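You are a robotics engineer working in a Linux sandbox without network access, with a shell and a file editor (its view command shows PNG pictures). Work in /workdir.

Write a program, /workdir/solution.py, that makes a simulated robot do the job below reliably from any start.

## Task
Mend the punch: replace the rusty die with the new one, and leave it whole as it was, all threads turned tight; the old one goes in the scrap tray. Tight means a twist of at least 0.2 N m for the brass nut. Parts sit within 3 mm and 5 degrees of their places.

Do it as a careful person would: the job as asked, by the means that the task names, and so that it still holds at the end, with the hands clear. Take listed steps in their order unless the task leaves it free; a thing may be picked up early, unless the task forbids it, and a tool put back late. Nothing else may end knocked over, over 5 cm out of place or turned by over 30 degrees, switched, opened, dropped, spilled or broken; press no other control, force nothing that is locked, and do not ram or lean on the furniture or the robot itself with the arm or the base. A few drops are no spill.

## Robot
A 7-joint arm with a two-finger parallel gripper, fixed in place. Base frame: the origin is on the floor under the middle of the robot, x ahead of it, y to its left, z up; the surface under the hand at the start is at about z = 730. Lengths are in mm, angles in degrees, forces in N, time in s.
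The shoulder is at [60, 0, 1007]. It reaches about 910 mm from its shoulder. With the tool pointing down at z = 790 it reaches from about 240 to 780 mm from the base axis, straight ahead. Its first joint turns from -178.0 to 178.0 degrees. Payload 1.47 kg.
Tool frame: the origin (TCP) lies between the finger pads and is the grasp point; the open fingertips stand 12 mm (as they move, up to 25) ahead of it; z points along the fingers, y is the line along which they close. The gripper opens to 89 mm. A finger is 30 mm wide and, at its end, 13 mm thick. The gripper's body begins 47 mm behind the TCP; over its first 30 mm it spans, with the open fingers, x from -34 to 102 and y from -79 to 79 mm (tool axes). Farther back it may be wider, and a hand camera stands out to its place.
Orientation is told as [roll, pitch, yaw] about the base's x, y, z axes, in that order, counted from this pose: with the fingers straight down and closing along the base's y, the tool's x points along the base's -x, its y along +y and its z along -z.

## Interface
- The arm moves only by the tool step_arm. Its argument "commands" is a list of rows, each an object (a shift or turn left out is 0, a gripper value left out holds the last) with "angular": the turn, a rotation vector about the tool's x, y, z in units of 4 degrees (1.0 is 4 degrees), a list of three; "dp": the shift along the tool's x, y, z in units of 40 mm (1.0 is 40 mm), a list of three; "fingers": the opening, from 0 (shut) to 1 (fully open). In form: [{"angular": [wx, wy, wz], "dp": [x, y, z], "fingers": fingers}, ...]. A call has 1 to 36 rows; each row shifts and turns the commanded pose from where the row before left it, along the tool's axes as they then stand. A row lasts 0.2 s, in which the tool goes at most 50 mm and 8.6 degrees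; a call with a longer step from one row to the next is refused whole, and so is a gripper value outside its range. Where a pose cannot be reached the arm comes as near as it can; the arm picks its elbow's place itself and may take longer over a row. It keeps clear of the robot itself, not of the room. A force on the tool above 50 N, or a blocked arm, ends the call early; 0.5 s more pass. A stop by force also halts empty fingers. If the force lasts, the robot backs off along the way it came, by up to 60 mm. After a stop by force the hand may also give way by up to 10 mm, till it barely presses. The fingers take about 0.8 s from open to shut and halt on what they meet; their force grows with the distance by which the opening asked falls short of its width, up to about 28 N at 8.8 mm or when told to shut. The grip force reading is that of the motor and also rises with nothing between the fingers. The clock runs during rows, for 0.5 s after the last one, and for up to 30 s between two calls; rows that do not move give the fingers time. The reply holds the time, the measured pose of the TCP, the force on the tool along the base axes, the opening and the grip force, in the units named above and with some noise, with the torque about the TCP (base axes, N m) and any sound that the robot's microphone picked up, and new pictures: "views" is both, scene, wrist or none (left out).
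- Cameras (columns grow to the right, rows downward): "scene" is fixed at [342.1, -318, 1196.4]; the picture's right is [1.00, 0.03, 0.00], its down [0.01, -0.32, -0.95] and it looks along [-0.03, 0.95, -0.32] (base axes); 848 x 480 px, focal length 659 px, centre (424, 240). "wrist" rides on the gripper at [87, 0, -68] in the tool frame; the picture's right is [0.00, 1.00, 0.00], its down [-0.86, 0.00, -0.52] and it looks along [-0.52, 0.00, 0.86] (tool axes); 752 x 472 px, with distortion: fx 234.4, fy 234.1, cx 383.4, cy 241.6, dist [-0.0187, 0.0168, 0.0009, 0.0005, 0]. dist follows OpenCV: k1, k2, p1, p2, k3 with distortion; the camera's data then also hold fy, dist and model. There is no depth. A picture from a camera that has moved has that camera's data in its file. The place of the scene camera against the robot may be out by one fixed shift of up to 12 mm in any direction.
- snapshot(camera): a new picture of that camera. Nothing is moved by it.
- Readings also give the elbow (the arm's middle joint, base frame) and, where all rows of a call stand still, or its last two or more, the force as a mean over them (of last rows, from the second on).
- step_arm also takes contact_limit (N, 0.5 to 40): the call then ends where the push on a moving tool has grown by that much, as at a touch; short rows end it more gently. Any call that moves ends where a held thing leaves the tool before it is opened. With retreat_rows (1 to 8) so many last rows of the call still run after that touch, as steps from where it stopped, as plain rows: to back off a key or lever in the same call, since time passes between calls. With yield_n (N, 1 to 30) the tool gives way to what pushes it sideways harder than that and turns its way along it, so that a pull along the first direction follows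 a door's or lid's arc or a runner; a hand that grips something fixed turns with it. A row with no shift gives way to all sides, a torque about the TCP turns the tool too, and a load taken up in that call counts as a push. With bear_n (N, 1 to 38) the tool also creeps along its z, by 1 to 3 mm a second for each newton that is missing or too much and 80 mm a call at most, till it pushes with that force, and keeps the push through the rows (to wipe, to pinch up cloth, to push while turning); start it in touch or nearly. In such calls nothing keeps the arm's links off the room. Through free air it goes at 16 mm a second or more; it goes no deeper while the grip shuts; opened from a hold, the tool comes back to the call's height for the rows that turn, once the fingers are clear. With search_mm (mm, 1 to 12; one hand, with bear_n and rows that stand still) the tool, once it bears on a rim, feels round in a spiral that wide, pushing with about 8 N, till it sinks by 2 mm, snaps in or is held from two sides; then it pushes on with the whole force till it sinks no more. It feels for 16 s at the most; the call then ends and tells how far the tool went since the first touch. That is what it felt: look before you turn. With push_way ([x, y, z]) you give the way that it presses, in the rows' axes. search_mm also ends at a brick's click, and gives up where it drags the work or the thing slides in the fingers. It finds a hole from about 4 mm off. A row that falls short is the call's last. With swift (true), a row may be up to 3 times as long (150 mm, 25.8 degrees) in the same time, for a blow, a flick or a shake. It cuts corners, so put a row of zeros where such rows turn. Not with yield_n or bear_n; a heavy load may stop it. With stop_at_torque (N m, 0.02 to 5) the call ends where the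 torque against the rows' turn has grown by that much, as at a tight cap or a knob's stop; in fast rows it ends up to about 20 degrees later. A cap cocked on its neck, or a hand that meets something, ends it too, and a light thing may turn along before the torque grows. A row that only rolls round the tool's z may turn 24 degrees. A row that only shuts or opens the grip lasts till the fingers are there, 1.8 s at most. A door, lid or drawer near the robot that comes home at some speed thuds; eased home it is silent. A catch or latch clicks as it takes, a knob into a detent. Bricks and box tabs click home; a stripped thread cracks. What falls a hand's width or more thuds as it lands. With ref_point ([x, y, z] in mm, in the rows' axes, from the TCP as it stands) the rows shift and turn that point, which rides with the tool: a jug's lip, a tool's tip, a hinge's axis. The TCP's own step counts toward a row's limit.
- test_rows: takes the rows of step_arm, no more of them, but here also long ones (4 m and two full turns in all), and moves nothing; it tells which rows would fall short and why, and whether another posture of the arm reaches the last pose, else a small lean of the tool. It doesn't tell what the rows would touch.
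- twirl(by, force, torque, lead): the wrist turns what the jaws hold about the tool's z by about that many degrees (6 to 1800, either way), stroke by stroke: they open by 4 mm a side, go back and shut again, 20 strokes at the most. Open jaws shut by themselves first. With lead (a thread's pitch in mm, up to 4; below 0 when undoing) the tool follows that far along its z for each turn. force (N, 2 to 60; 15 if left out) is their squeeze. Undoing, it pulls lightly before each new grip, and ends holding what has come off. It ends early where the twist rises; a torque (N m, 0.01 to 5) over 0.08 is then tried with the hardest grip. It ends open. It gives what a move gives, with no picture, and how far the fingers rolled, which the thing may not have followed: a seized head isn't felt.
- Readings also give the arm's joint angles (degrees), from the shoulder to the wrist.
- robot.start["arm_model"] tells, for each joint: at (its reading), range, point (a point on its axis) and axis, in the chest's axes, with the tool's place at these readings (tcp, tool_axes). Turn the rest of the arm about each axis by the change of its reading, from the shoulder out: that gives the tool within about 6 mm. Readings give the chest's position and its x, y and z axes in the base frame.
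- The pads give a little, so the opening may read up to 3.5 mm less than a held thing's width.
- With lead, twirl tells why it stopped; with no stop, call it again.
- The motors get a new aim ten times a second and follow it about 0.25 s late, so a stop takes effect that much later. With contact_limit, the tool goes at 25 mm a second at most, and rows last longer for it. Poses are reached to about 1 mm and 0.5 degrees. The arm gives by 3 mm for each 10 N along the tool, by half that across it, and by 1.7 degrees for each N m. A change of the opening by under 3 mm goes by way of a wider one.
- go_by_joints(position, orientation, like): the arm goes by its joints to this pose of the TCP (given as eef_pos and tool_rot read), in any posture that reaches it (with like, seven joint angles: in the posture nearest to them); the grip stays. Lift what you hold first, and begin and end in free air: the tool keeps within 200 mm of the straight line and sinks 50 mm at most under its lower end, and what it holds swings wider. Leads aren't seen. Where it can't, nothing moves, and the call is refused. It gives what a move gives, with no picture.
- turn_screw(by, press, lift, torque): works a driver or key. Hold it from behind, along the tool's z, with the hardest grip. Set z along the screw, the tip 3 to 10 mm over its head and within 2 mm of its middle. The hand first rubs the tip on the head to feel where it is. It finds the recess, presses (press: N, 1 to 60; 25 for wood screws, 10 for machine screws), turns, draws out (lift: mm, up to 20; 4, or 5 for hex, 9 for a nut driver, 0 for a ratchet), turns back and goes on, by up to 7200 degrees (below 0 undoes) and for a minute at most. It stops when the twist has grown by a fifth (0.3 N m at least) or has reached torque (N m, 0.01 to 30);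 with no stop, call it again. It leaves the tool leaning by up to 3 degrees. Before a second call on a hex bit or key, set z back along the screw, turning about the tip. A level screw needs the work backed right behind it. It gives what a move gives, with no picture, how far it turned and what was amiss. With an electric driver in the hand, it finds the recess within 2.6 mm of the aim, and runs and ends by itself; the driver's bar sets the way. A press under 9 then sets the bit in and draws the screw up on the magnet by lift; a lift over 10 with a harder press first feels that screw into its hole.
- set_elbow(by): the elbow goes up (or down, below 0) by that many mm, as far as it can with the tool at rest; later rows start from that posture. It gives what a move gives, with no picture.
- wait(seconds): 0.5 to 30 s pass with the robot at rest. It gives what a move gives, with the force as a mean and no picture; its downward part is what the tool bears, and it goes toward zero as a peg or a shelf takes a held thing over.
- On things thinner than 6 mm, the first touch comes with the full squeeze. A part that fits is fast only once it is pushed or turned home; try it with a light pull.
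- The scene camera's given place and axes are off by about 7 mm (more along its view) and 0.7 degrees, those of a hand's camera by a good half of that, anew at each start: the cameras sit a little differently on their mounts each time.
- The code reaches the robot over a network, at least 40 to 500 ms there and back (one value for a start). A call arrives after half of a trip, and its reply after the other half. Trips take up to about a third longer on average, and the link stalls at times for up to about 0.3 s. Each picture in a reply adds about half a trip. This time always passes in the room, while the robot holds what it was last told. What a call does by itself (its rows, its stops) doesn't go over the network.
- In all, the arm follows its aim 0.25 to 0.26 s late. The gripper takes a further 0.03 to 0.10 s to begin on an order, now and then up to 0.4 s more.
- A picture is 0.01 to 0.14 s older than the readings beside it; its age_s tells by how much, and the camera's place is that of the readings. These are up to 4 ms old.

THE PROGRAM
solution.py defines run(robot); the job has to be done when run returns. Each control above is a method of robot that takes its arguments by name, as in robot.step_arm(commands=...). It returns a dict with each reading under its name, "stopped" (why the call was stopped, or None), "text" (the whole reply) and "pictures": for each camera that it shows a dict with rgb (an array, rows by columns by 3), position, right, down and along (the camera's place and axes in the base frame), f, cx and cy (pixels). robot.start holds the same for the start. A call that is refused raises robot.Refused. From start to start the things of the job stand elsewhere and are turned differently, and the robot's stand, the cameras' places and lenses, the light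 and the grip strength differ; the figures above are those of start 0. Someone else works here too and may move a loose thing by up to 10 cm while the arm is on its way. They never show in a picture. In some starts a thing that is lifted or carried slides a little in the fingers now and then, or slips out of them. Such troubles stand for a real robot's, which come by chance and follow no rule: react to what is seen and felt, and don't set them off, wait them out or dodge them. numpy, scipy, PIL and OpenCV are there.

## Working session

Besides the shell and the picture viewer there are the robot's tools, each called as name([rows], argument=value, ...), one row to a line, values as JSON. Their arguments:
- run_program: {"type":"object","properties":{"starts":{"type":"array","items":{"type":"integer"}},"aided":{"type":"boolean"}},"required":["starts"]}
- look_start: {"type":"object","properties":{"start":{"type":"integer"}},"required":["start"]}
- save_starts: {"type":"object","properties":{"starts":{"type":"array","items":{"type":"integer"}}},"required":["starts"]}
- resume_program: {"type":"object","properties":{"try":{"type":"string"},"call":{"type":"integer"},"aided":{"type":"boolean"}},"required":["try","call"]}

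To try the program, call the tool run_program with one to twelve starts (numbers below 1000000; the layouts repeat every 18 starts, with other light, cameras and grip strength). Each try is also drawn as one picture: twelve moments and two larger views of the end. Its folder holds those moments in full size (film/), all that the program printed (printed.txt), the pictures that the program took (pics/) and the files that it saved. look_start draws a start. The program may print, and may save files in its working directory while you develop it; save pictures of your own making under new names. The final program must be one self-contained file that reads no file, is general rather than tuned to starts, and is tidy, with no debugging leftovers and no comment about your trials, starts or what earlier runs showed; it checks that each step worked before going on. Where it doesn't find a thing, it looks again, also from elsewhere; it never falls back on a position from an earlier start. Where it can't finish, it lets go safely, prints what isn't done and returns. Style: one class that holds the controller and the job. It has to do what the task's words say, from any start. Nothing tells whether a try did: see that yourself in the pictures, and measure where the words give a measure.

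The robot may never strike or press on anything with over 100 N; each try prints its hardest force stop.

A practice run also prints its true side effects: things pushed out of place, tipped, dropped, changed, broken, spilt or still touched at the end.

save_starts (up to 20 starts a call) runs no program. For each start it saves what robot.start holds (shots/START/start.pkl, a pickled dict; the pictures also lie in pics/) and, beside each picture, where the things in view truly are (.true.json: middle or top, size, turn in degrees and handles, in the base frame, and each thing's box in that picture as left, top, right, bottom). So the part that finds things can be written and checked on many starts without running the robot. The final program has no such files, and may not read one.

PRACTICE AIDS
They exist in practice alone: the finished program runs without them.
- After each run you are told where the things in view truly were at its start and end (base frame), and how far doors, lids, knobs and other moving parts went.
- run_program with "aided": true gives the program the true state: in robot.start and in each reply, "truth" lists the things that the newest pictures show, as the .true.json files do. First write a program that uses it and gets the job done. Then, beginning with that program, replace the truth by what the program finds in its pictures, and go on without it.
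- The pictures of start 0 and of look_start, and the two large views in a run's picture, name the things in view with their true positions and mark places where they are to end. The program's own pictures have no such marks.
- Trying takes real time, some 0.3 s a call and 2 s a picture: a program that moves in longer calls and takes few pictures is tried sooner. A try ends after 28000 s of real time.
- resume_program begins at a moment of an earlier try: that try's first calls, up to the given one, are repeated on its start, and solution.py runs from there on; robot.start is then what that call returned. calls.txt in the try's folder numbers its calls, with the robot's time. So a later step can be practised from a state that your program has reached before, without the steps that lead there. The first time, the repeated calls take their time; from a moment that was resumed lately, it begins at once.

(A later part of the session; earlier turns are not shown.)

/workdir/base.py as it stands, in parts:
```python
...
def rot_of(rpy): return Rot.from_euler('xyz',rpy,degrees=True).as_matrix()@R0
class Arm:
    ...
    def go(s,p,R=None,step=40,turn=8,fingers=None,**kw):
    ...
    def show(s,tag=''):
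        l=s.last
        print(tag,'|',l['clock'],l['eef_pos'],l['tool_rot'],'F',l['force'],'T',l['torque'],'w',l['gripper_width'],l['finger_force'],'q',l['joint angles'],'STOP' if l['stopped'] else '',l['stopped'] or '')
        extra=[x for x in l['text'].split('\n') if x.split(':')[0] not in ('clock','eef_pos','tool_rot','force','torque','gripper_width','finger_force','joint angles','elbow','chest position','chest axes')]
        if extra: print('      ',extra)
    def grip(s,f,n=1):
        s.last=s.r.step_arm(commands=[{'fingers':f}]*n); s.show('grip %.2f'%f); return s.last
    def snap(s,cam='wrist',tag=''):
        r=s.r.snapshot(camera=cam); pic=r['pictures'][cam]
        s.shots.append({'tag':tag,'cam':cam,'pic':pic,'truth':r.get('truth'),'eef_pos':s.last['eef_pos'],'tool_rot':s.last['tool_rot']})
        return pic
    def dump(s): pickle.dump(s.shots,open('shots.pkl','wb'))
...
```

run_program(starts=[0], aided=true)

```text
start 0: the program ran to its end; ended at 26 s after 20 calls; force stops 0; side effects: none; picture: runs/002_start0/film.png
truly, at the start (base frame, mm): die middle [464.0, 469.0, 739.0], turned -152.0 degrees; stripper pad middle [304.0, 431.0, 777.0], turned -45.0 degrees; punch head middle [304.0, 431.0, 795.0], turned -45.0 degrees; brass nut middle [269.0, 467.0, 803.0], turned -45.0 degrees; brass nut middle [339.0, 396.0, 803.0], turned -45.0 degrees; rusty die middle [304.0, 431.0, 761.0], turned -45.0 degrees; scrap tray top [205.0, 686.0, 734.0], turned -45.0 degrees
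truly, at the end (base frame, mm): die middle [464.0, 469.0, 739.0], turned -152.0 degrees; stripper pad middle [304.0, 431.0, 777.0], turned -45.0 degrees; punch head middle [304.0, 431.0, 795.0], turned -45.0 degrees; brass nut middle [269.0, 467.0, 803.0], turned -45.0 degrees; brass nut middle [339.0, 396.0, 803.0], turned -45.0 degrees; rusty die middle [304.0, 431.0, 761.0], turned -45.0 degrees; scrap tray top [205.0, 686.0, 734.0], turned -45.0 degrees; leaflet middle [579.0, 583.0, 863.0], turned -47.0 degrees; scrap tray middle [205.0, 686.0, 745.0], turned -45.0 degrees
1 q [60.8, 30.5, -2.2, 83.8, -12.0, 44.4, -148.9]  
       ["joints allow a turn about the tool's z of: [360.0, -30.0]"]
go [519.5 506.9 964.4] | 6.6 [521.5, 508.0, 964.9] [0.0, -23.8, 35.0] F [0.4, -0.3, 0.7] T [0.04, 0.01, 0.01] w 88.6 0.1 q [52.0, 26.7, -3.6, 89.8, -6.2, 40.5, -161.9]  
       ["joints allow a turn about the tool's z of: [360.0, -20.0]"]
go [253.3 395.5 958.4] | 9.7 [253.4, 396.1, 958.1] [-0.1, -13.8, 35.0] F [0.5, -0.2, -0.9] T [0.02, 0.0, 0.01] w 88.6 0.1 q [60.8, -12.8, 5.8, 135.6, -8.4, 45.7, -143.1]  
       ["joints allow a turn about the tool's z of: [340.0, -30.0]"]
go [253.3 395.5 898.4] | 10.9 [252.5, 396.3, 897.5] [-0.2, -13.8, 35.0] F [0.3, -0.4, -0.9] T [0.02, 0.0, -0.03] w 88.6 0.1 q [59.8, -7.2, 6.6, 140.8, -11.3, 35.1, -139.9]  
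       ["joints allow a turn about the tool's z of: [320.0, -30.0]"]
go [304. 431. 931.] | 12.7 [304.5, 431.6, 929.7] [0.1, 0.2, -0.2] F [-0.6, -0.1, -0.4] T [-0.02, -0.02, -0.01] w 88.6 0.0 q [56.1, 7.1, 4.4, 114.7, -0.4, 58.2, -119.1]  
       ["joints allow a turn about the tool's z of: [290.0, -50.0]"]
go [304. 431. 851.] | 14.7 [303.6, 431.3, 851.8] [0.1, -0.1, -45.0] F [-0.2, 0.6, -0.1] T [0.04, 0.0, -0.01] w 88.6 0.0 q [63.0, 13.3, -2.5, 120.5, 0.6, 46.1, -74.9]  
       ["joints allow a turn about the tool's z of: [260.0, -100.0]"]
go [304. 431. 851.] | 18.6 [303.1, 430.5, 852.0] [0.0, 0.0, -134.9] F [0.2, 0.2, -0.7] T [-0.02, -0.07, 0.01] w 88.6 0.1 q [73.3, 13.5, -13.2, 120.6, 4.2, 46.3, 12.4]  
       ["joints allow a turn about the tool's z of: [170.0, -190.0]"]
go [304. 431. 901.] | 20.0 [302.2, 431.5, 901.6] [0.0, 0.0, -134.9] F [-0.7, -0.3, 0.0] T [0.02, 0.0, -0.02] w 88.6 0.0 q [73.1, 9.1, -13.0, 117.4, 2.5, 53.8, 13.8]  
       ["joints allow a turn about the tool's z of: [160.0, -190.0]"]
go [464 469 880] | 23.1 [463.1, 469.2, 880.2] [-0.2, 0.0, -45.3] F [0.5, 0.1, 0.4] T [0.0, 0.01, -0.03] w 88.6 0.0 q [52.1, 33.5, -3.6, 85.0, 2.3, 61.8, -86.8]  
       ["joints allow a turn about the tool's z of: [290.0, -100.0]"]
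go [464 469 780] | 24.7 [464.0, 470.1, 779.7] [-0.3, 0.0, -45.2] F [-0.4, -0.1, 0.1] T [0.01, 0.03, 0.04] w 88.6 0.0 q [51.0, 41.8, -2.2, 88.8, 2.0, 49.7, -86.7]  
       ["joints allow a turn about the tool's z of: [290.0, -110.0]"]
go [464 469 880] | 26.1 [462.3, 468.5, 879.3] [-0.2, 0.0, -45.2] F [-1.1, -0.3, -1.0] T [-0.02, 0.03, -0.02] w 88.6 0.1 q [52.0, 33.4, -3.5, 85.4, 2.2, 61.5, -86.8]  
       ["joints allow a turn about the tool's z of: [290.0, -100.0]"]
```

```bash
cd /workdir; ls -R runs/002_start0 | head -60; cat runs/002_start0/calls.txt | cut -c1-200; head -c 1500 runs/002_start0/printed.txt; cat > vw.py <<'EOF'
import sys,pickle,cv2,numpy as np
def load(run): return pickle.load(open(f'runs/{run}/shots.pkl','rb'))
if __name__=='__main__':
    S=load(sys.argv[1]); idx=[int(x) for x in sys.argv[2].split(',')]; sc=float(sys.argv[3]) if len(sys.argv)>3 else 1
    box=[int(x) for x in sys.argv[4].split(',')] if len(sys.argv)>4 else None
    cols=int(sys.argv[5]) if len(sys.argv)>5 else 2
    ims=[]
    for i in idx:
        im=S[i]['pic']['rgb'][:,:,::-1]
        if box: im=im[box[1]:box[3],box[0]:box[2]]
        im=cv2.resize(np.ascontiguousarray(im),None,fx=sc,fy=sc,interpolation=cv2.INTER_CUBIC)
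        cv2.putText(im,f"{i} {S[i]['tag']}",(5,20),0,0.6,(0,0,255),2); ims.append(im)
    H=max(i.shape[0] for i in ims);W=max(i.shape[1] for i in ims)
    ims=[cv2.copyMakeBorder(i,0,H-i.shape[0],0,W-i.shape[1],0) for i in ims]
    cols=min(cols,len(ims))
    while len(ims)%cols: ims.append(np.zeros_like(ims[0]))
    cv2.imwrite('v/o.png',np.vstack([np.hstack(ims[r:r+cols]) for r in range(0,len(ims),cols)]))
EOF
python3 vw.py 002_start0 0,1,2,3 1.3
```

```text
runs/002_start0:
calls.txt
film
film.png
pics
printed.txt
shots.pkl
solution.py

runs/002_start0/film:
00_0s.png
01_0s.png
02_5s.png
03_5s.png
04_11s.png
05_11s.png
06_19s.png
07_19s.png
08_25s.png
09_25s.png
10_26s.png
11_26s.png

runs/002_start0/pics:
000_scene.json
000_scene.png
000_wrist.json
000_wrist.png
002_wrist.json
002_wrist.png
005_wrist.json
005_wrist.png
007_wrist.json
007_wrist.png
011_wrist.json
011_wrist.png
014_wrist.json
014_wrist.png
017_wrist.json
017_wrist.png
020_wrist.json
020_wrist.png
023_wrist.json
023_wrist.png
1 2.9 s step_arm
2 3.0 s snapshot
3 5.0 s step_arm
4 5.1 s snapshot
5 6.6 s step_arm
6 6.7 s snapshot
7 9.7 s step_arm
8 10.9 s step_arm
9 11.0 s snapshot
10 12.7 s step_arm
11 14.7 s step_arm
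12 14.8 s snapshot
13 18.6 s step_arm
14 18.7 s snapshot
15 20.0 s step_arm
16 23.1 s step_arm
17 23.2 s snapshot
18 24.7 s step_arm
19 24.8 s snapshot
20 26.1 s step_arm
[{'name': 'die', 'centre': [464.0, 469.0, 739.0], 'size': [60.0, 50.0, 18.0], 'yaw': -152.0, 'tilt': 0, 'foot_top_z': [730.0, 748.0]}, {'name': 'stripper pad', 'centre': [304.0, 431.0, 777.0], 'size': [128.0, 50.0, 14.0], 'yaw': -45.0, 'tilt': 0, 'foot_top_z': [770.0, 784.0]}, {'name': 'punch head', 'centre': [304.0, 431.0, 795.0], 'size': [128.0, 44.0, 45.0], 'yaw': -45.0, 'tilt': 0, 'foot_top_z': [773.0, 818.0]}, {'name': 'brass nut', 'centre': [269.0, 467.0, 803.0], 'size': [27.0, 27.0, 15.0], 'yaw': -45.0, 'tilt': 0, 'foot_top_z': [796.0, 811.0]}, {'name': 'brass nut', 'centre': [339.0, 396.0, 803.0], 'size': [27.0, 27.0, 15.0], 'yaw': -45.0, 'tilt': 0, 'foot_top_z': [796.0, 811.0]}, {'name': 'rusty die', 'centre': [304.0, 431.0, 761.0], 'size': [60.0, 50.0, 18.0], 'yaw': -45.0, 'tilt': 0, 'foot_top_z': [752.0, 770.0]}, {'name': 'scrap tray', 'top': [205.0, 686.0, 734.0], 'size': [120.0, 100.0], 'yaw': -45.0}]
go [363.9 662.4 964.4] | 2.9 [365.2, 663.1, 965.3] [-0.1, -23.8, 35.1] F [0.3, 0.0, 1.0] T [-0.04, 0.01, 0.02] w 88.6 0.1 q [70.8, 39.0, -3.3, 69.3, -13.7, 52.4, -140.0]  
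       ["joints allow a turn about the tool's z of: [340.0, -40.0]"]
go [441.7 584.6 964.4] | 5.0 [443.0, 585.8, 963.4] [0.0, -23.9, 35.1] F [0.7, -0.3, -0.3] T [0.0, 0.02, 0.03] w 88.6 0.1 q [60.8, 30.5, -2.2, 83.8, -12.0, 44.4, -148.9]  
       ["joints allow a turn about the tool's z of: [360.0, -30.0]"]
go [519.5 506.9 964.4] | 6.6 [521.5, 508.0, 964.9] [0.0, -23.8, 35.0] F [0.4, -0.3, 0.7] T 
```

View /workdir/v/o.png

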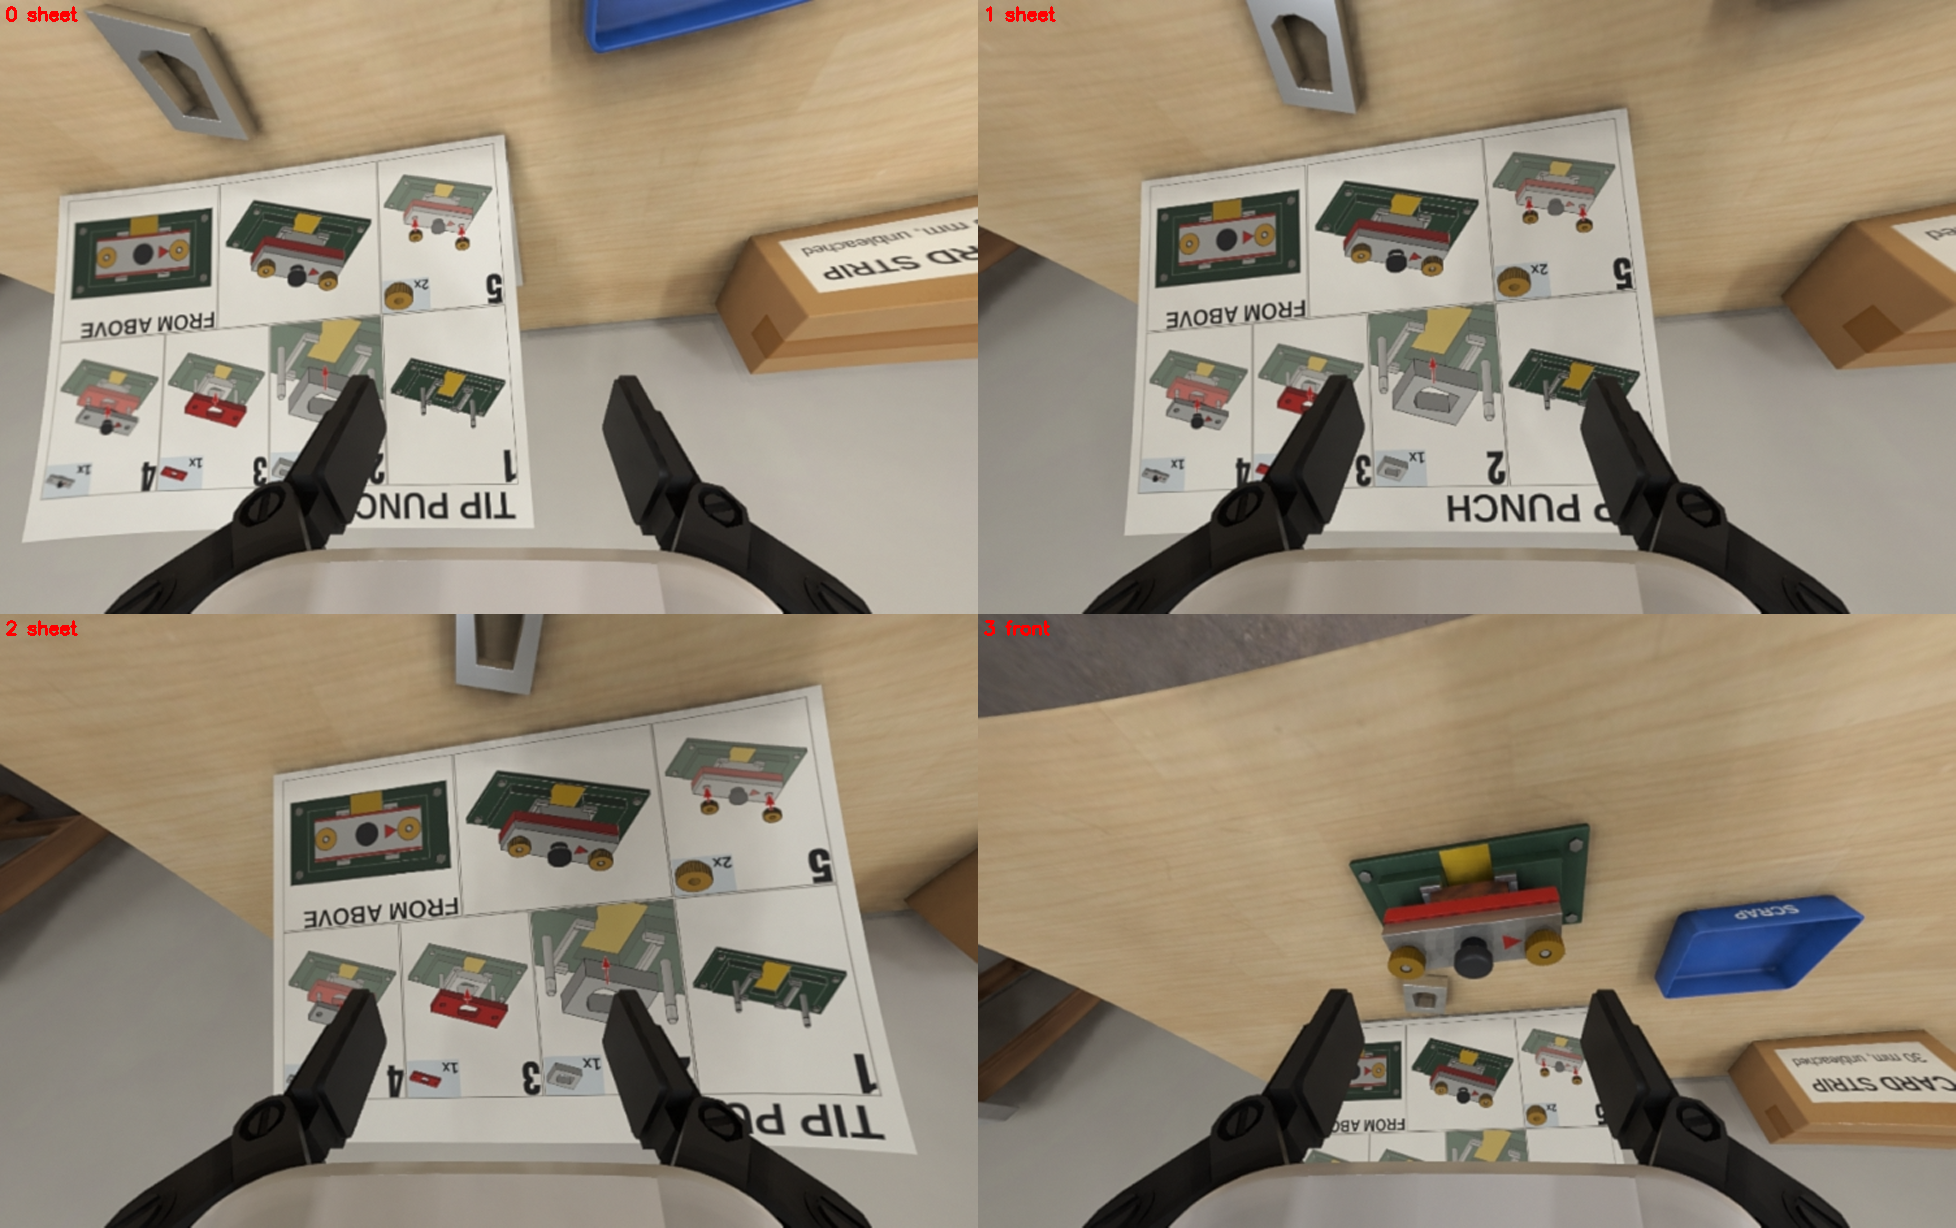

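```bash
cd /workdir; python3 vw.py 002_start0 4,5,6,7 1.3; cp v/o.png v/o1.png; python3 -c "
from vw import *
S=load('002_start0')
im=S[1]['pic']['rgb'][70:400,100:530,::-1][::-1,::-1]
cv2.imwrite('v/o2.png',cv2.resize(im,None,fx=3.5,fy=3.5,interpolation=cv2.INTER_CUBIC))"
```

```text
(no output)
```

View /workdir/v/o1.png

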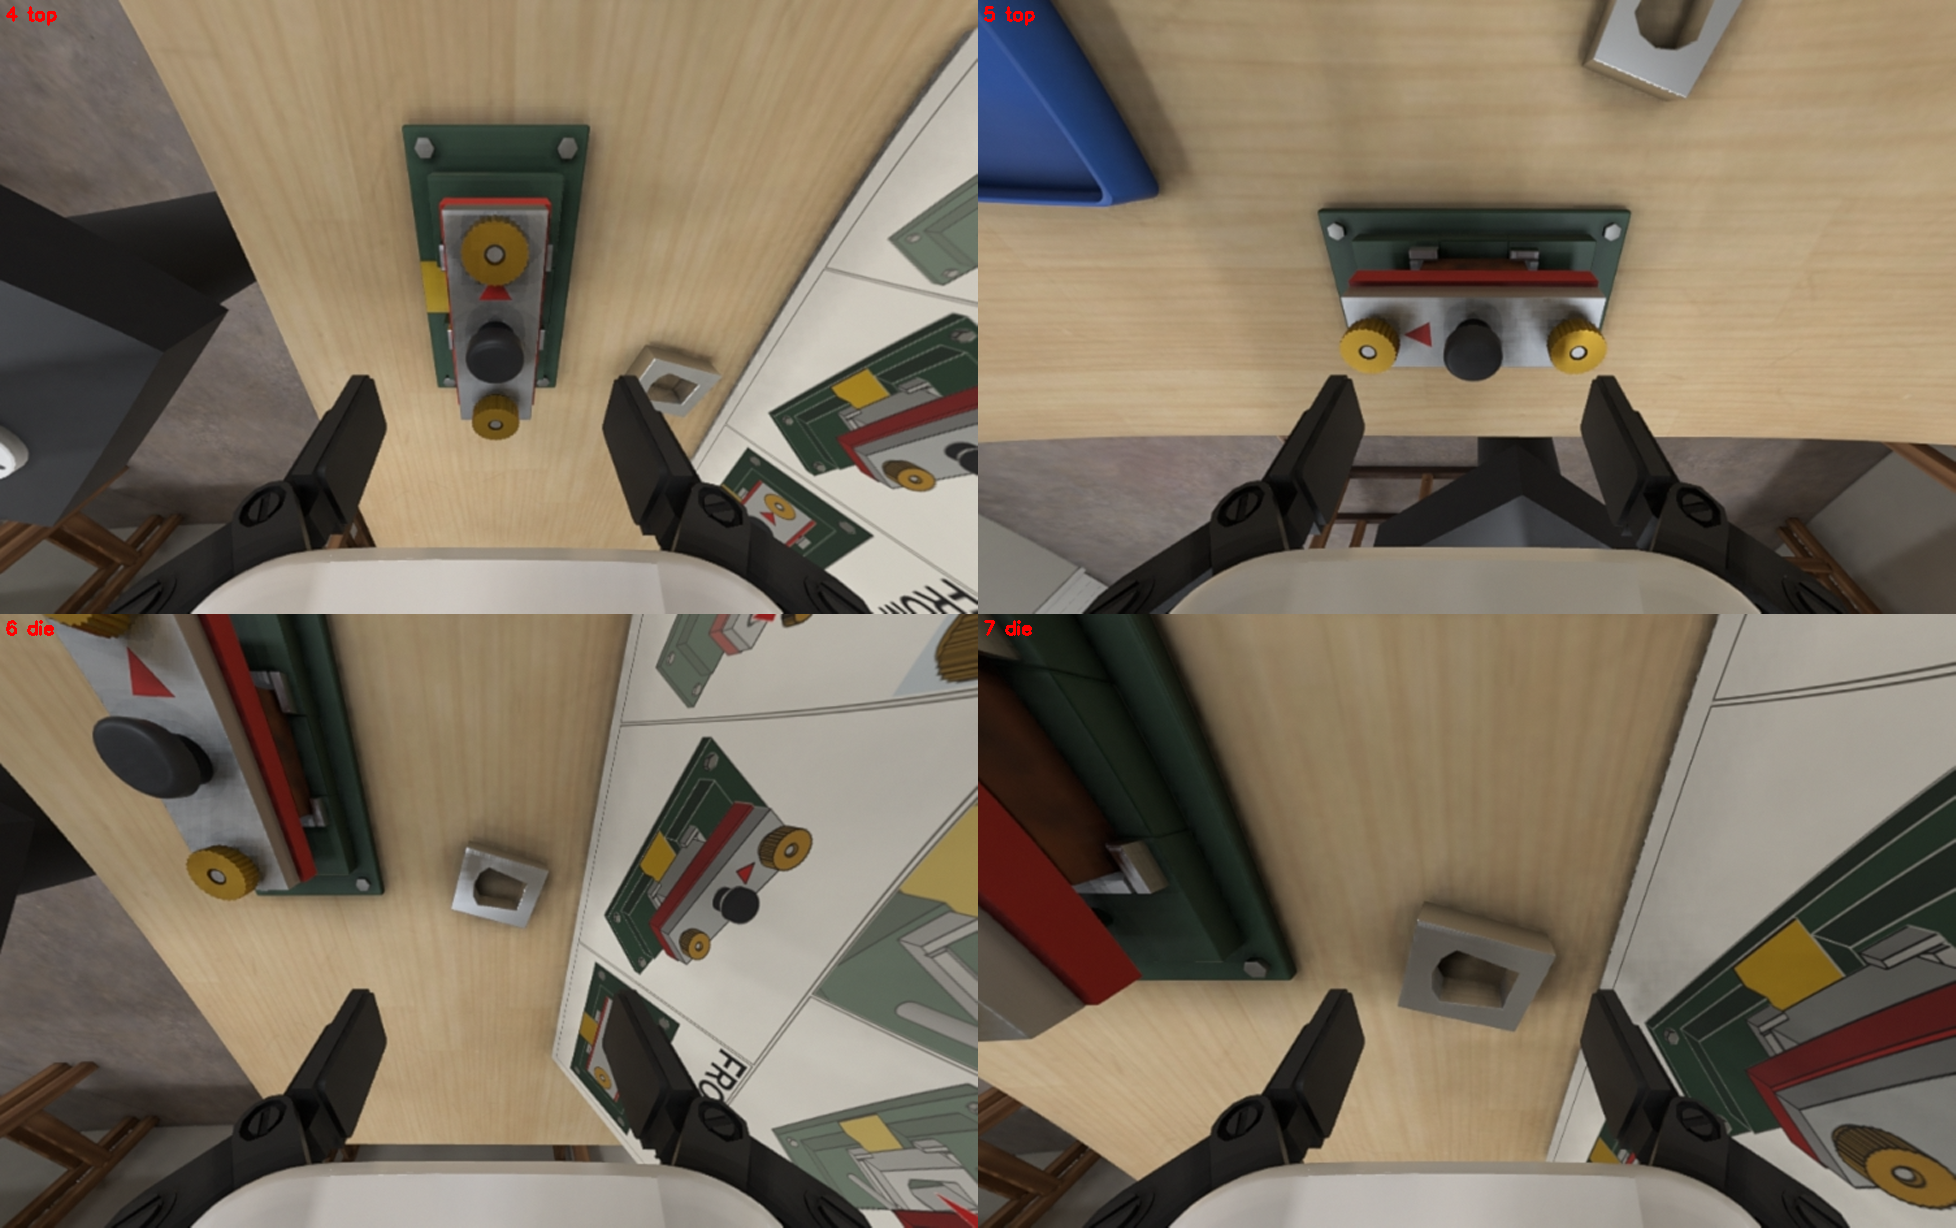

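View /workdir/v/o2.png

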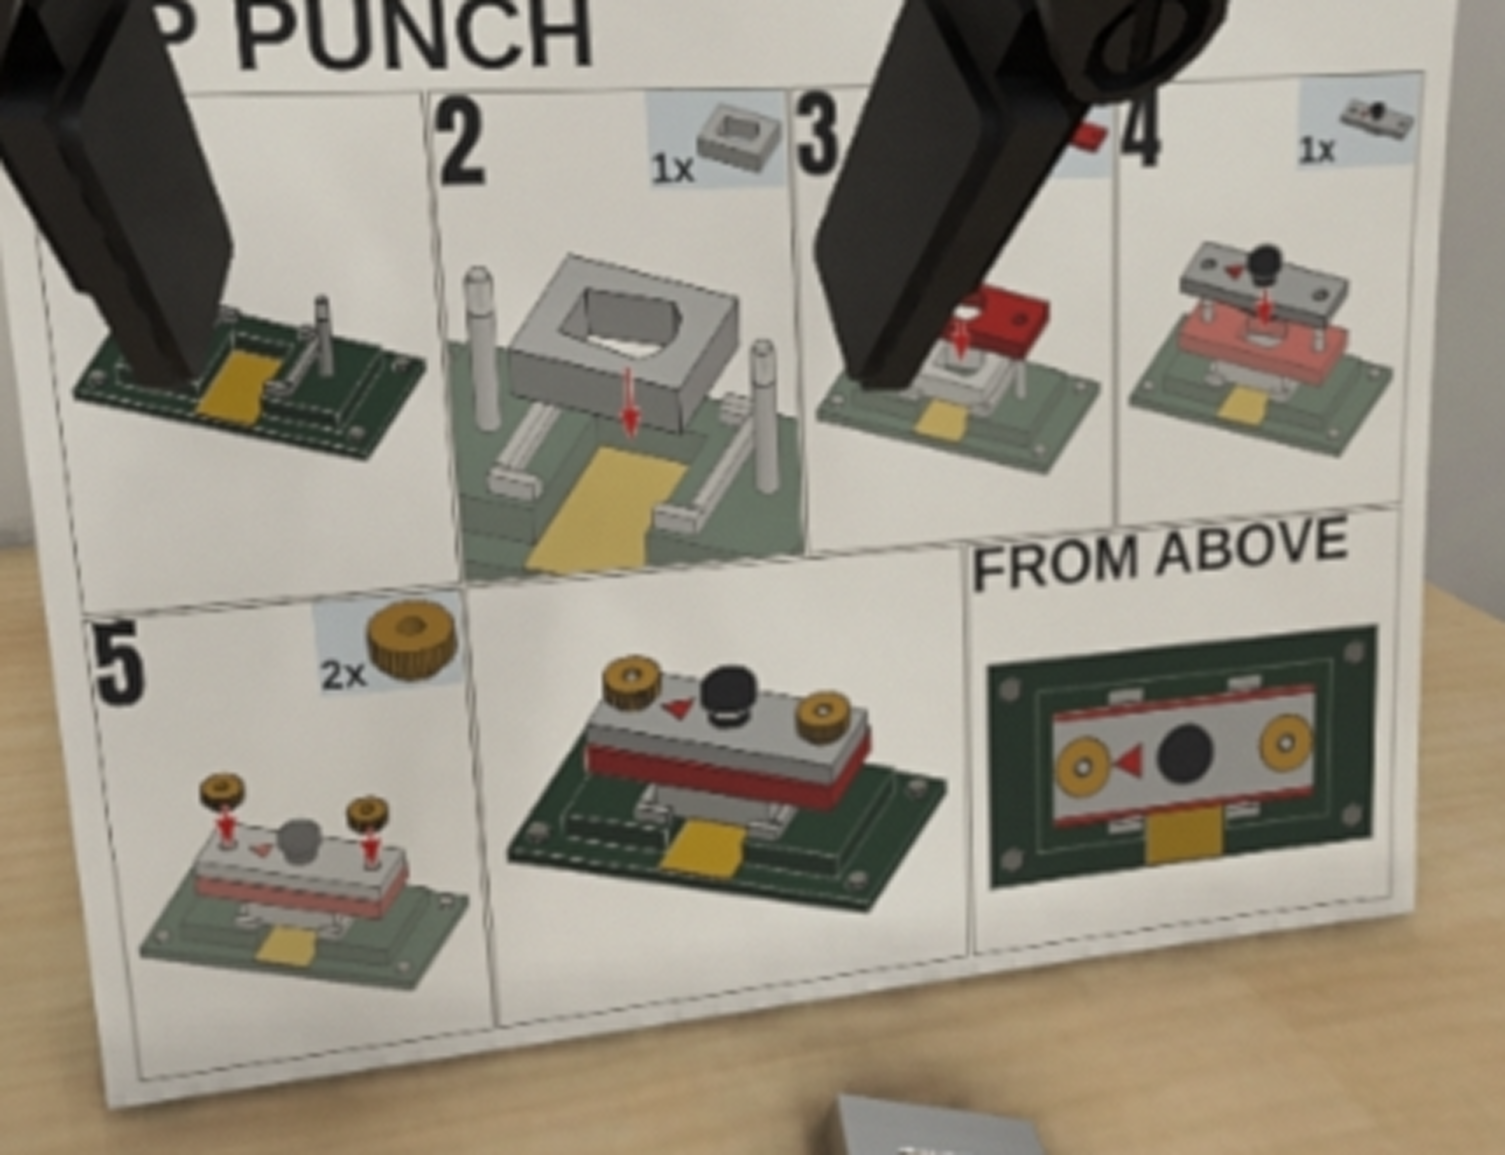

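```bash
cd /workdir; sed -i "s/'chest axes')\]/'chest axes',\"joints allow a turn about the tool's z of\")]/" base.py
cat > main.py <<'EOF'
def run(robot):
    a=Arm(robot)
    c=np.array([304,431.3,0.]); u=np.array([1,-1,0])/2**.5; v=np.array([1,1,0])/2**.5; z=np.array([0,0,1.])
    R=rot_of([0,0,-45])
    s=c+u*200-v*20
    a.go(s+z*900,R); a.go(s+z*765,R)
    for i in range(2):
        a.last=robot.wait(seconds=1); a.show('wait')
    a.go(a.p); 
    a.go(a.p+[1,0,0]); a.go(a.p+[1,0,0]); a.go(a.p+[-1,0,0]);a.go(a.p+[-1,0,0]);a.go(a.p+[-1,0,0]);a.go(a.p+[1,0,0])
    for f in (1,0.75,0.55,0.4,0.3,0):
        a.grip(f); a.snap(tag=f'f{f}')
        a.go(s+z*735,R,step=2,contact_limit=3)
        a.last=robot.wait(seconds=.5); a.show('wait')
        a.go(s+z*765,R)
    a.go(s+z*870,R,fingers=0.5)
    n=c+u*50
    R=rot_of([0,0,-45])
    a.go(n+z*860,R); a.go(n+z*823,R,step=10,contact_limit=5); a.go(a.p)
    a.snap(tag='nut')
    for i in range(4):
        a.last=robot.twirl(by=-360,force=25,lead=-1.5); a.show('twirl'); print({k:v for k,v in a.last.items() if k not in ('text','pictures','truth')} if i==0 else '')
        a.snap(tag='tw'); print([t for t in a.shots[-1]['truth'] if 'nut' in t['name']])
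        if a.last['finger_force']>5: break
    a.dump()
EOF
cat base.py main.py > solution.py
```

```text
(no output)
```

run_program(starts=[0], aided=true)

```text
start 0: the program ran to its end; ended at 280 s after 54 calls; force stops 0; side effects: none; picture: runs/003_start0/film.png
truly, at the start (base frame, mm): die middle [464.0, 469.0, 739.0], turned -152.0 degrees; stripper pad middle [304.0, 431.0, 777.0], turned -45.0 degrees; punch head middle [304.0, 431.0, 795.0], turned -45.0 degrees; brass nut middle [269.0, 467.0, 803.0], turned -45.0 degrees; brass nut middle [339.0, 396.0, 803.0], turned -45.0 degrees; rusty die middle [304.0, 431.0, 761.0], turned -45.0 degrees; scrap tray top [205.0, 686.0, 734.0], turned -45.0 degrees
truly, at the end (base frame, mm): die middle [464.0, 469.0, 739.0], turned -152.0 degrees; stripper pad middle [304.0, 431.0, 777.0], turned -45.0 degrees; punch head middle [304.0, 431.0, 795.0], turned -45.0 degrees; brass nut middle [269.0, 467.0, 803.0], turned -45.0 degrees; brass nut middle [339.0, 396.0, 803.0], turned -42.0 degrees; rusty die middle [304.0, 431.0, 761.0], turned -45.0 degrees; scrap tray top [205.0, 686.0, 734.0], turned -45.0 degrees; leaflet middle [579.0, 583.0, 863.0], turned -47.0 degrees; scrap tray middle [205.0, 686.0, 745.0], turned -45.0 degrees
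ol_rot': [0.0, 0.1, -47.2], 'force': [0.1, 0.4, -0.5], 'mean force': [0.07, 0.03, 0.18], 'torque': [0.01, -0.02, 0.06], 'gripper_width': 40.4, 'finger_force': 0.1, 'joint angles': [45.9, 14.7, 9.0, 124.2, -3.3, 41.3, -75.6], 'elbow': [141.8, 92.5, 1278.7], 'chest position': [-0.0, -0.0, 1007.0], 'chest axes': [[1.0, 0.0, 0.0], [0.0, 1.0, 0.0], [0.0, 0.0, 1.0]], 'fingers rolled': -360.0, 'strokes': 4}
[{'name': 'brass nut', 'centre': [269.0, 467.0, 803.0], 'size': [27.0, 27.0, 15.0], 'yaw': -45.0, 'tilt': 0, 'foot_top_z': [796.0, 811.0]}, {'name': 'brass nut', 'centre': [339.0, 396.0, 803.0], 'size': [27.0, 27.0, 15.0], 'yaw': -44.0, 'tilt': 0, 'foot_top_z': [796.0, 811.0]}]
twirl | 172.6 [339.5, 396.0, 825.6] [0.0, 0.4, -77.1] F [0.5, -0.2, 0.0] T [0.0, 0.01, 0.0] w 40.4 0.1 q [22.6, 17.0, 32.8, 124.1, -13.2, 42.0, -38.7] STOP it turns too hard, or the strokes slip, at about 0.39 N m
       ['mean force: [-0.02, -0.23, 0.07]', 'fingers rolled: -302.0', 'strokes: 10', 'stopped: it turns too hard, or the strokes slip, at about 0.39 N m']

[{'name': 'brass nut', 'centre': [269.0, 467.0, 803.0], 'size': [27.0, 27.0, 15.0], 'yaw': -45.0, 'tilt': 0, 'foot_top_z': [796.0, 811.0]}, {'name': 'brass nut', 'centre': [339.0, 396.0, 803.0], 'size': [27.0, 27.0, 15.0], 'yaw': -43.0, 'tilt': 0, 'foot_top_z': [796.0, 811.0]}]
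twirl | 241.5 [339.5, 394.9, 827.6] [-0.2, 0.5, -77.6] F [-0.7, -0.3, 0.3] T [0.0, 0.03, -0.01] w 40.4 0.1 q [20.6, 17.0, 34.8, 124.1, -13.6, 42.5, -38.1]  
       ['mean force: [-0.07, -0.25, 0.05]', 'fingers rolled: -360.0', 'strokes: 9']

[{'name': 'brass nut', 'centre': [269.0, 467.0, 803.0], 'size': [27.0, 27.0, 15.0], 'yaw': -45.0, 'tilt': 0, 'foot_top_z': [796.0, 811.0]}, {'name': 'brass nut', 'centre': [339.0, 396.0, 803.0], 'size': [27.0, 27.0, 15.0], 'yaw': -44.0, 'tilt': 0, 'foot_top_z': [796.0, 811.0]}]
twirl | 280.0 [339.6, 396.5, 829.0] [0.0, -0.1, 39.4] F [0.0, 0.4, -0.6] T [0.03, 0.0, 0.0] w 40.4 0.0 q [1.9, 24.2, 55.2, 122.7, -27.7, 46.4, -144.9] STOP it turns too hard, or the strokes slip, at about 0.37 N m
       ['mean force: [0.07, -0.07, 0.18]', 'fingers rolled: -257.0', 'strokes: 5', 'stopped: it turns too hard, or the strokes slip, at about 0.37 N m']

[{'name': 'brass nut', 'centre': [269.0, 467.0, 803.0], 'size': [27.0, 27.0, 15.0], 'yaw': -45.0, 'tilt': 0, 'foot_top_z': [796.0, 811.0]}, {'name': 'brass nut', 'centre': [339.0, 396.0, 803.0], 'size': [27.0, 27.0, 15.0], 'yaw': -42.0, 'tilt': 0, 'foot_top_z': [796.0, 811.0]}]
```

```bash
cd /workdir; cat runs/$(ls runs | tail -1)/printed.txt | sed 's/ q \[[^]]*\]//' | head -42
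```

```text
go [431.3 275.7 900. ] | 3.2 [431.9, 276.4, 902.1] [0.1, 0.1, -45.0] F [0.3, -0.3, 0.5] T [-0.01, 0.0, 0.03] w 88.6 0.1  
go [431.3 275.7 765. ] | 4.6 [431.9, 276.2, 765.4] [0.0, 0.1, -45.0] F [-0.6, 0.8, 0.3] T [-0.03, 0.0, 0.03] w 88.6 0.1  
wait | 6.2 [431.7, 276.2, 765.6] [0.1, 0.1, -45.0] F [0.4, 0.7, 0.4] T [0.02, -0.01, 0.02] w 88.6 0.0  
       ['mean force: [0.04, 0.19, 0.05]']
wait | 7.8 [431.7, 276.2, 765.6] [0.1, 0.1, -45.0] F [0.4, 0.2, 0.7] T [-0.01, 0.0, 0.01] w 88.6 0.0  
       ['mean force: [0.03, 0.09, -0.02]']
go [431.3 275.7 765. ] | 9.4 [433.0, 276.2, 765.5] [0.1, 0.1, -45.0] F [0.1, -0.9, -0.5] T [-0.01, 0.02, 0.01] w 88.6 0.0  
       ['mean force: [0.4, -0.11, -0.01]']
go [432.3 275.7 765. ] | 10.2 [433.6, 276.1, 764.8] [0.1, 0.1, -45.0] F [-0.4, 0.1, 0.2] T [0.0, 0.02, 0.0] w 88.6 0.1  
go [433.3 275.7 765. ] | 11.0 [434.0, 276.1, 765.1] [0.1, 0.1, -45.0] F [0.3, -0.4, -0.7] T [0.01, 0.01, -0.02] w 88.6 0.2  
go [432.3 275.7 765. ] | 11.8 [433.1, 276.2, 764.8] [0.1, 0.1, -45.0] F [-0.6, 0.4, 0.1] T [-0.02, -0.02, 0.07] w 88.6 0.1  
go [431.3 275.7 765. ] | 12.6 [432.1, 276.3, 764.9] [0.1, 0.1, -45.0] F [-0.1, 0.3, 0.7] T [-0.02, 0.0, -0.02] w 88.6 0.1  
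go [430.3 275.7 765. ] | 13.5 [430.9, 276.1, 765.0] [0.1, 0.1, -45.0] F [-0.5, -0.7, -0.3] T [0.01, -0.02, 0.02] w 88.6 0.0  
go [431.3 275.7 765. ] | 14.3 [431.1, 276.1, 765.1] [0.1, 0.1, -45.0] F [0.6, -0.1, 1.1] T [0.0, -0.01, 0.0] w 88.6 0.1  
grip 1.00 | 15.1 [431.0, 276.1, 765.1] [0.1, 0.1, -45.0] F [-0.5, -0.5, 0.0] T [-0.01, 0.0, 0.0] w 88.6 0.1  
       ['mean force: [-0.28, -0.06, 0.07]']
go [431.3 275.7 735. ] | 18.6 [430.5, 276.5, 741.9] [0.0, 0.1, -45.0] F [0.3, 0.7, 0.8] T [-0.02, 0.01, 0.0] w 88.6 0.1 STOP stopped in row 14: the force on the tool changed by as much as was asked; the commanded pose now lies on the row's line, as far along as the tool got
       ["stopped in row 14: the force on the tool changed by as much as was asked; the commanded pose now lies on the row's line, as far along as the tool got"]
wait | 19.7 [430.5, 276.5, 741.9] [0.1, 0.1, -45.0] F [0.1, 0.0, 0.4] T [-0.01, 0.02, -0.01] w 88.6 0.1  
       ['mean force: [0.0, -0.07, 0.23]']
go [431.3 275.7 765. ] | 20.6 [431.6, 273.9, 764.5] [0.1, 0.1, -45.0] F [0.7, -0.5, 0.5] T [0.02, -0.01, 0.03] w 88.6 0.0  
grip 0.75 | 21.7 [431.8, 274.1, 764.9] [0.1, 0.1, -45.0] F [-0.2, 0.5, -0.8] T [0.03, 0.01, -0.01] w 67.0 0.0  
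       ['mean force: [-0.05, 0.38, 0.08]']
go [431.3 275.7 735. ] | 24.4 [432.3, 276.0, 749.6] [0.0, 0.1, -45.0] F [0.7, 1.2, 0.2] T [-0.01, 0.03, -0.03] w 67.0 0.1 STOP stopped in row 10: the force on the tool changed by as much as was asked; the commanded pose now lies on the row's line, as far along as the tool got
       ["stopped in row 10: the force on the tool changed by as much as was asked; the commanded pose now lies on the row's line, as far along as the tool got"]
wait | 25.5 [431.4, 274.9, 749.7] [0.1, 0.1, -45.0] F [0.5, 0.3, -0.9] T [0.04, -0.02, -0.04] w 67.0 0.1  
       ['mean force: [-0.07, -0.17, -0.04]']
go [431.3 275.7 765. ] | 26.3 [430.7, 274.4, 764.6] [0.0, -0.2, -45.1] F [0.2, 0.3, 0.0] T [0.02, 0.02, 0.0] w 67.0 0.1  
grip 0.55 | 27.5 [431.2, 274.6, 764.8] [0.0, -0.3, -45.1] F [-0.5, -0.4, -0.4] T [0.0, 0.02, -0.05] w 49.0 0.2  
       ['mean force: [0.02, -0.11, 0.18]']
go [431.3 275.7 735. ] | 29.8 [430.5, 273.9, 753.1] [0.0, -0.3, -45.1] F [-0.4, 1.1, 0.1] T [-0.03, 0.02, 0.01] w 49.0 0.0 STOP stopped in row 8: the force on the tool changed by as much as was asked; the commanded pose now lies on the row's line, as far along as the tool got
       ["stopped in row 8: the force on the tool changed by as much as was asked; the commanded pose now lies on the row's line, as far along as the tool got"]
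wait | 30.9 [430.4, 275.1, 752.9] [0.0, -0.3, -45.1] F [-0.6, 0.1, -0.2] T [-0.01, 0.0, -0.01] w 49.0 0.0  
       ['mean force: [-0.07, 0.08, 0.15]']
go [431.3 275.7 765. ] | 31.7 [430.9, 276.1, 765.3] [-0.1, -0.1, -44.6] F [-0.5, 0.3, -0.5] T [-0.01, 0.0, 0.02] w 49.0 0.1  
grip 0.40 | 32.8 [431.3, 276.3, 765.4] [-0.1, 0.0, -45.1] F [0.1, -0.2, 0.0] T [0.01, 0.04, 0.03] w 36.0 0.1  
       ['mean force: [0.15, 0.12, 0.02]']
go [431.3 275.7 735. ] | 35.0 [432.5, 276.8, 754.7] [-0.1, 0.0, -45.1] F [0.0, -0.1, 0.3] T [-0.01, 0.01, 0.0] w 36.0 0.1 STOP stopped in row 7: the force on the tool changed by as much as was asked; the commanded pose now lies on the row's line, as far along as the tool got
       ["stopped in row 7: the force on the tool changed by as much as was asked; the commanded pose now lies on the row's line, as far along as the tool got"]
wait | 36.1 [432.4, 276.9, 754.7] [-0.1, 0.0, -45.1] F [0.4, -0.5, -0.1] T [0.02, 0.03, 0.02] w 36.0 0.1  
       ['mean force: [0.26, 0.0, 0.03]']
go [431.3 275.7 765. ] | 37.0 [429.7, 274.7, 764.8] [0.0, 0.0, -44.5] F [0.7, -0.6, -0.2] T [0.01, -0.02, -0.03] w 36.0 0.0  
```

```bash
cd /workdir; cat runs/$(ls runs | tail -1)/printed.txt | cut -c1-260 | sed -n 43,70p | grep -v "stopped in row.*\]$"; python3 vw.py 003_start0 3,5,6,7 1.2
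```

```text
grip 0.30 | 38.0 [430.3, 275.2, 765.1] [0.0, 0.0, -44.8] F [0.5, -0.2, -0.2] T [0.0, 0.01, -0.01] w 26.8 0.1 q [53.9, 19.8, -16.8, 130.3, 10.9, 31.1, -106.5]  
       ['mean force: [0.21, -0.04, 0.38]']
go [431.3 275.7 735. ] | 40.0 [430.9, 275.0, 755.0] [0.0, 0.0, -44.8] F [-0.5, 1.2, 0.6] T [0.01, -0.05, 0.0] w 26.8 0.1 q [53.2, 21.3, -16.0, 130.3, 11.7, 29.7, -107.0] STOP stopped in row 6: the force on the tool changed by as much as was asked; the commande
wait | 41.3 [431.0, 275.1, 755.0] [0.0, 0.0, -44.8] F [0.2, -0.1, 1.0] T [-0.01, 0.0, 0.03] w 26.8 0.1 q [53.2, 21.3, -16.0, 130.3, 11.7, 29.7, -107.0]  
       ['mean force: [-0.03, 0.03, -0.05]']
go [431.3 275.7 765. ] | 42.1 [430.3, 276.1, 765.1] [0.0, 0.0, -44.8] F [-0.4, 0.5, 0.8] T [0.0, -0.01, 0.0] w 26.8 0.1 q [53.6, 19.8, -16.4, 130.3, 10.7, 31.1, -106.2]  
grip 0.00 | 43.3 [430.3, 276.1, 765.1] [0.0, 0.0, -44.8] F [0.4, -0.3, -0.7] T [0.02, -0.03, -0.01] w 0.1 22.8 q [53.6, 19.8, -16.4, 130.3, 10.7, 31.1, -106.2]  
       ['mean force: [0.0, -0.11, 0.04]']
go [431.3 275.7 735. ] | 45.6 [431.0, 276.0, 754.6] [0.0, 0.0, -44.8] F [0.6, 0.7, 0.0] T [0.01, -0.01, -0.01] w 0.1 23.2 q [52.9, 21.4, -15.6, 130.1, 11.5, 29.7, -106.8] STOP stopped in row 8: the force on the tool changed by as much as was asked; the command
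wait | 46.7 [430.9, 276.0, 754.6] [0.0, 0.0, -44.8] F [0.0, 0.4, 0.0] T [0.01, 0.0, 0.04] w 0.1 22.5 q [52.9, 21.4, -15.6, 130.1, 11.5, 29.6, -106.8]  
       ['mean force: [0.24, -0.21, 0.2]']
go [431.3 275.7 765. ] | 47.5 [431.4, 275.7, 764.2] [0.0, 0.0, -45.3] F [-0.4, -0.1, 0.3] T [0.01, 0.02, 0.04] w 0.1 22.9 q [53.2, 20.0, -16.1, 130.1, 10.6, 31.0, -105.8]  
go [431.3 275.7 870. ] | 48.8 [431.1, 275.9, 869.5] [0.2, 0.0, -45.2] F [0.0, -0.3, 0.6] T [0.02, 0.02, 0.02] w 44.5 0.0 q [54.2, 6.2, -17.9, 127.1, 2.6, 46.9, -100.1]  
go [339.4 395.9 860. ] | 50.2 [341.9, 396.4, 861.0] [0.0, -0.2, -45.3] F [1.2, 0.7, 0.2] T [0.0, 0.02, -0.02] w 44.5 0.1 q [63.1, 11.0, -8.7, 122.1, 2.0, 47.0, -81.5]  
go [339.4 395.9 823. ] | 52.4 [340.4, 395.8, 823.1] [0.1, 0.0, -45.2] F [-0.2, 0.7, 0.5] T [-0.03, 0.05, -0.01] w 44.5 0.0 q [65.1, 15.0, -10.6, 124.2, 4.1, 41.1, -83.1]  
go [339.4 395.9 823. ] | 53.2 [340.4, 395.7, 823.3] [0.1, 0.0, -45.2] F [-0.2, 0.1, 0.7] T [-0.01, -0.02, 0.0] w 44.5 0.1 q [65.1, 14.9, -10.6, 124.2, 4.1, 41.1, -83.0]  
       ['mean force: [-0.33, 0.0, 0.24]']
twirl | 96.8 [339.3, 396.1, 824.2] [0.0, 0.1, -47.2] F [0.1, 0.4, -0.5] T [0.01, -0.02, 0.06] w 40.4 0.1 q [45.9, 14.7, 9.0, 124.2, -3.3, 41.3, -75.6]  
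       ['mean force: [0.07, 0.03, 0.18]', 'fingers rolled: -360.0', 'strokes: 4']
{'stopped': None, 'clock': 96.8, 'eef_pos': [339.3, 396.1, 824.2], 'tool_rot': [0.0, 0.1, -47.2], 'force': [0.1, 0.4, -0.5], 'mean force': [0.07, 0.03, 0.18], 'torque': [0.01, -0.02, 0.06], 'gripper_width': 40.4, 'finger_force': 0.1, 'joint angles': [45.9, 14.
[{'name': 'brass nut', 'centre': [269.0, 467.0, 803.0], 'size': [27.0, 27.0, 15.0], 'yaw': -45.0, 'tilt': 0, 'foot_top_z': [796.0, 811.0]}, {'name': 'brass nut', 'centre': [339.0, 396.0, 803.0], 'size': [27.0, 27.0, 15.0], 'yaw': -44.0, 'tilt': 0, 'foot_top_z'
twirl | 172.6 [339.5, 396.0, 825.6] [0.0, 0.4, -77.1] F [0.5, -0.2, 0.0] T [0.0, 0.01, 0.0] w 40.4 0.1 q [22.6, 17.0, 32.8, 124.1, -13.2, 42.0, -38.7] STOP it turns too hard, or the strokes slip, at about 0.39 N m
       ['mean force: [-0.02, -0.23, 0.07]', 'fingers rolled: -302.0', 'strokes: 10', 'stopped: it turns too hard, or the strokes slip, at about 0.39 N m']

[{'name': 'brass nut', 'centre': [269.0, 467.0, 803.0], 'size': [27.0, 27.0, 15.0], 'yaw': -45.0, 'tilt': 0, 'foot_top_z': [796.0, 811.0]}, {'name': 'brass nut', 'centre': [339.0, 396.0, 803.0], 'size': [27.0, 27.0, 15.0], 'yaw': -43.0, 'tilt': 0, 'foot_top_z'
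twirl | 241.5 [339.5, 394.9, 827.6] [-0.2, 0.5, -77.6] F [-0.7, -0.3, 0.3] T [0.0, 0.03, -0.01] w 40.4 0.1 q [20.6, 17.0, 34.8, 124.1, -13.6, 42.5, -38.1]  
```

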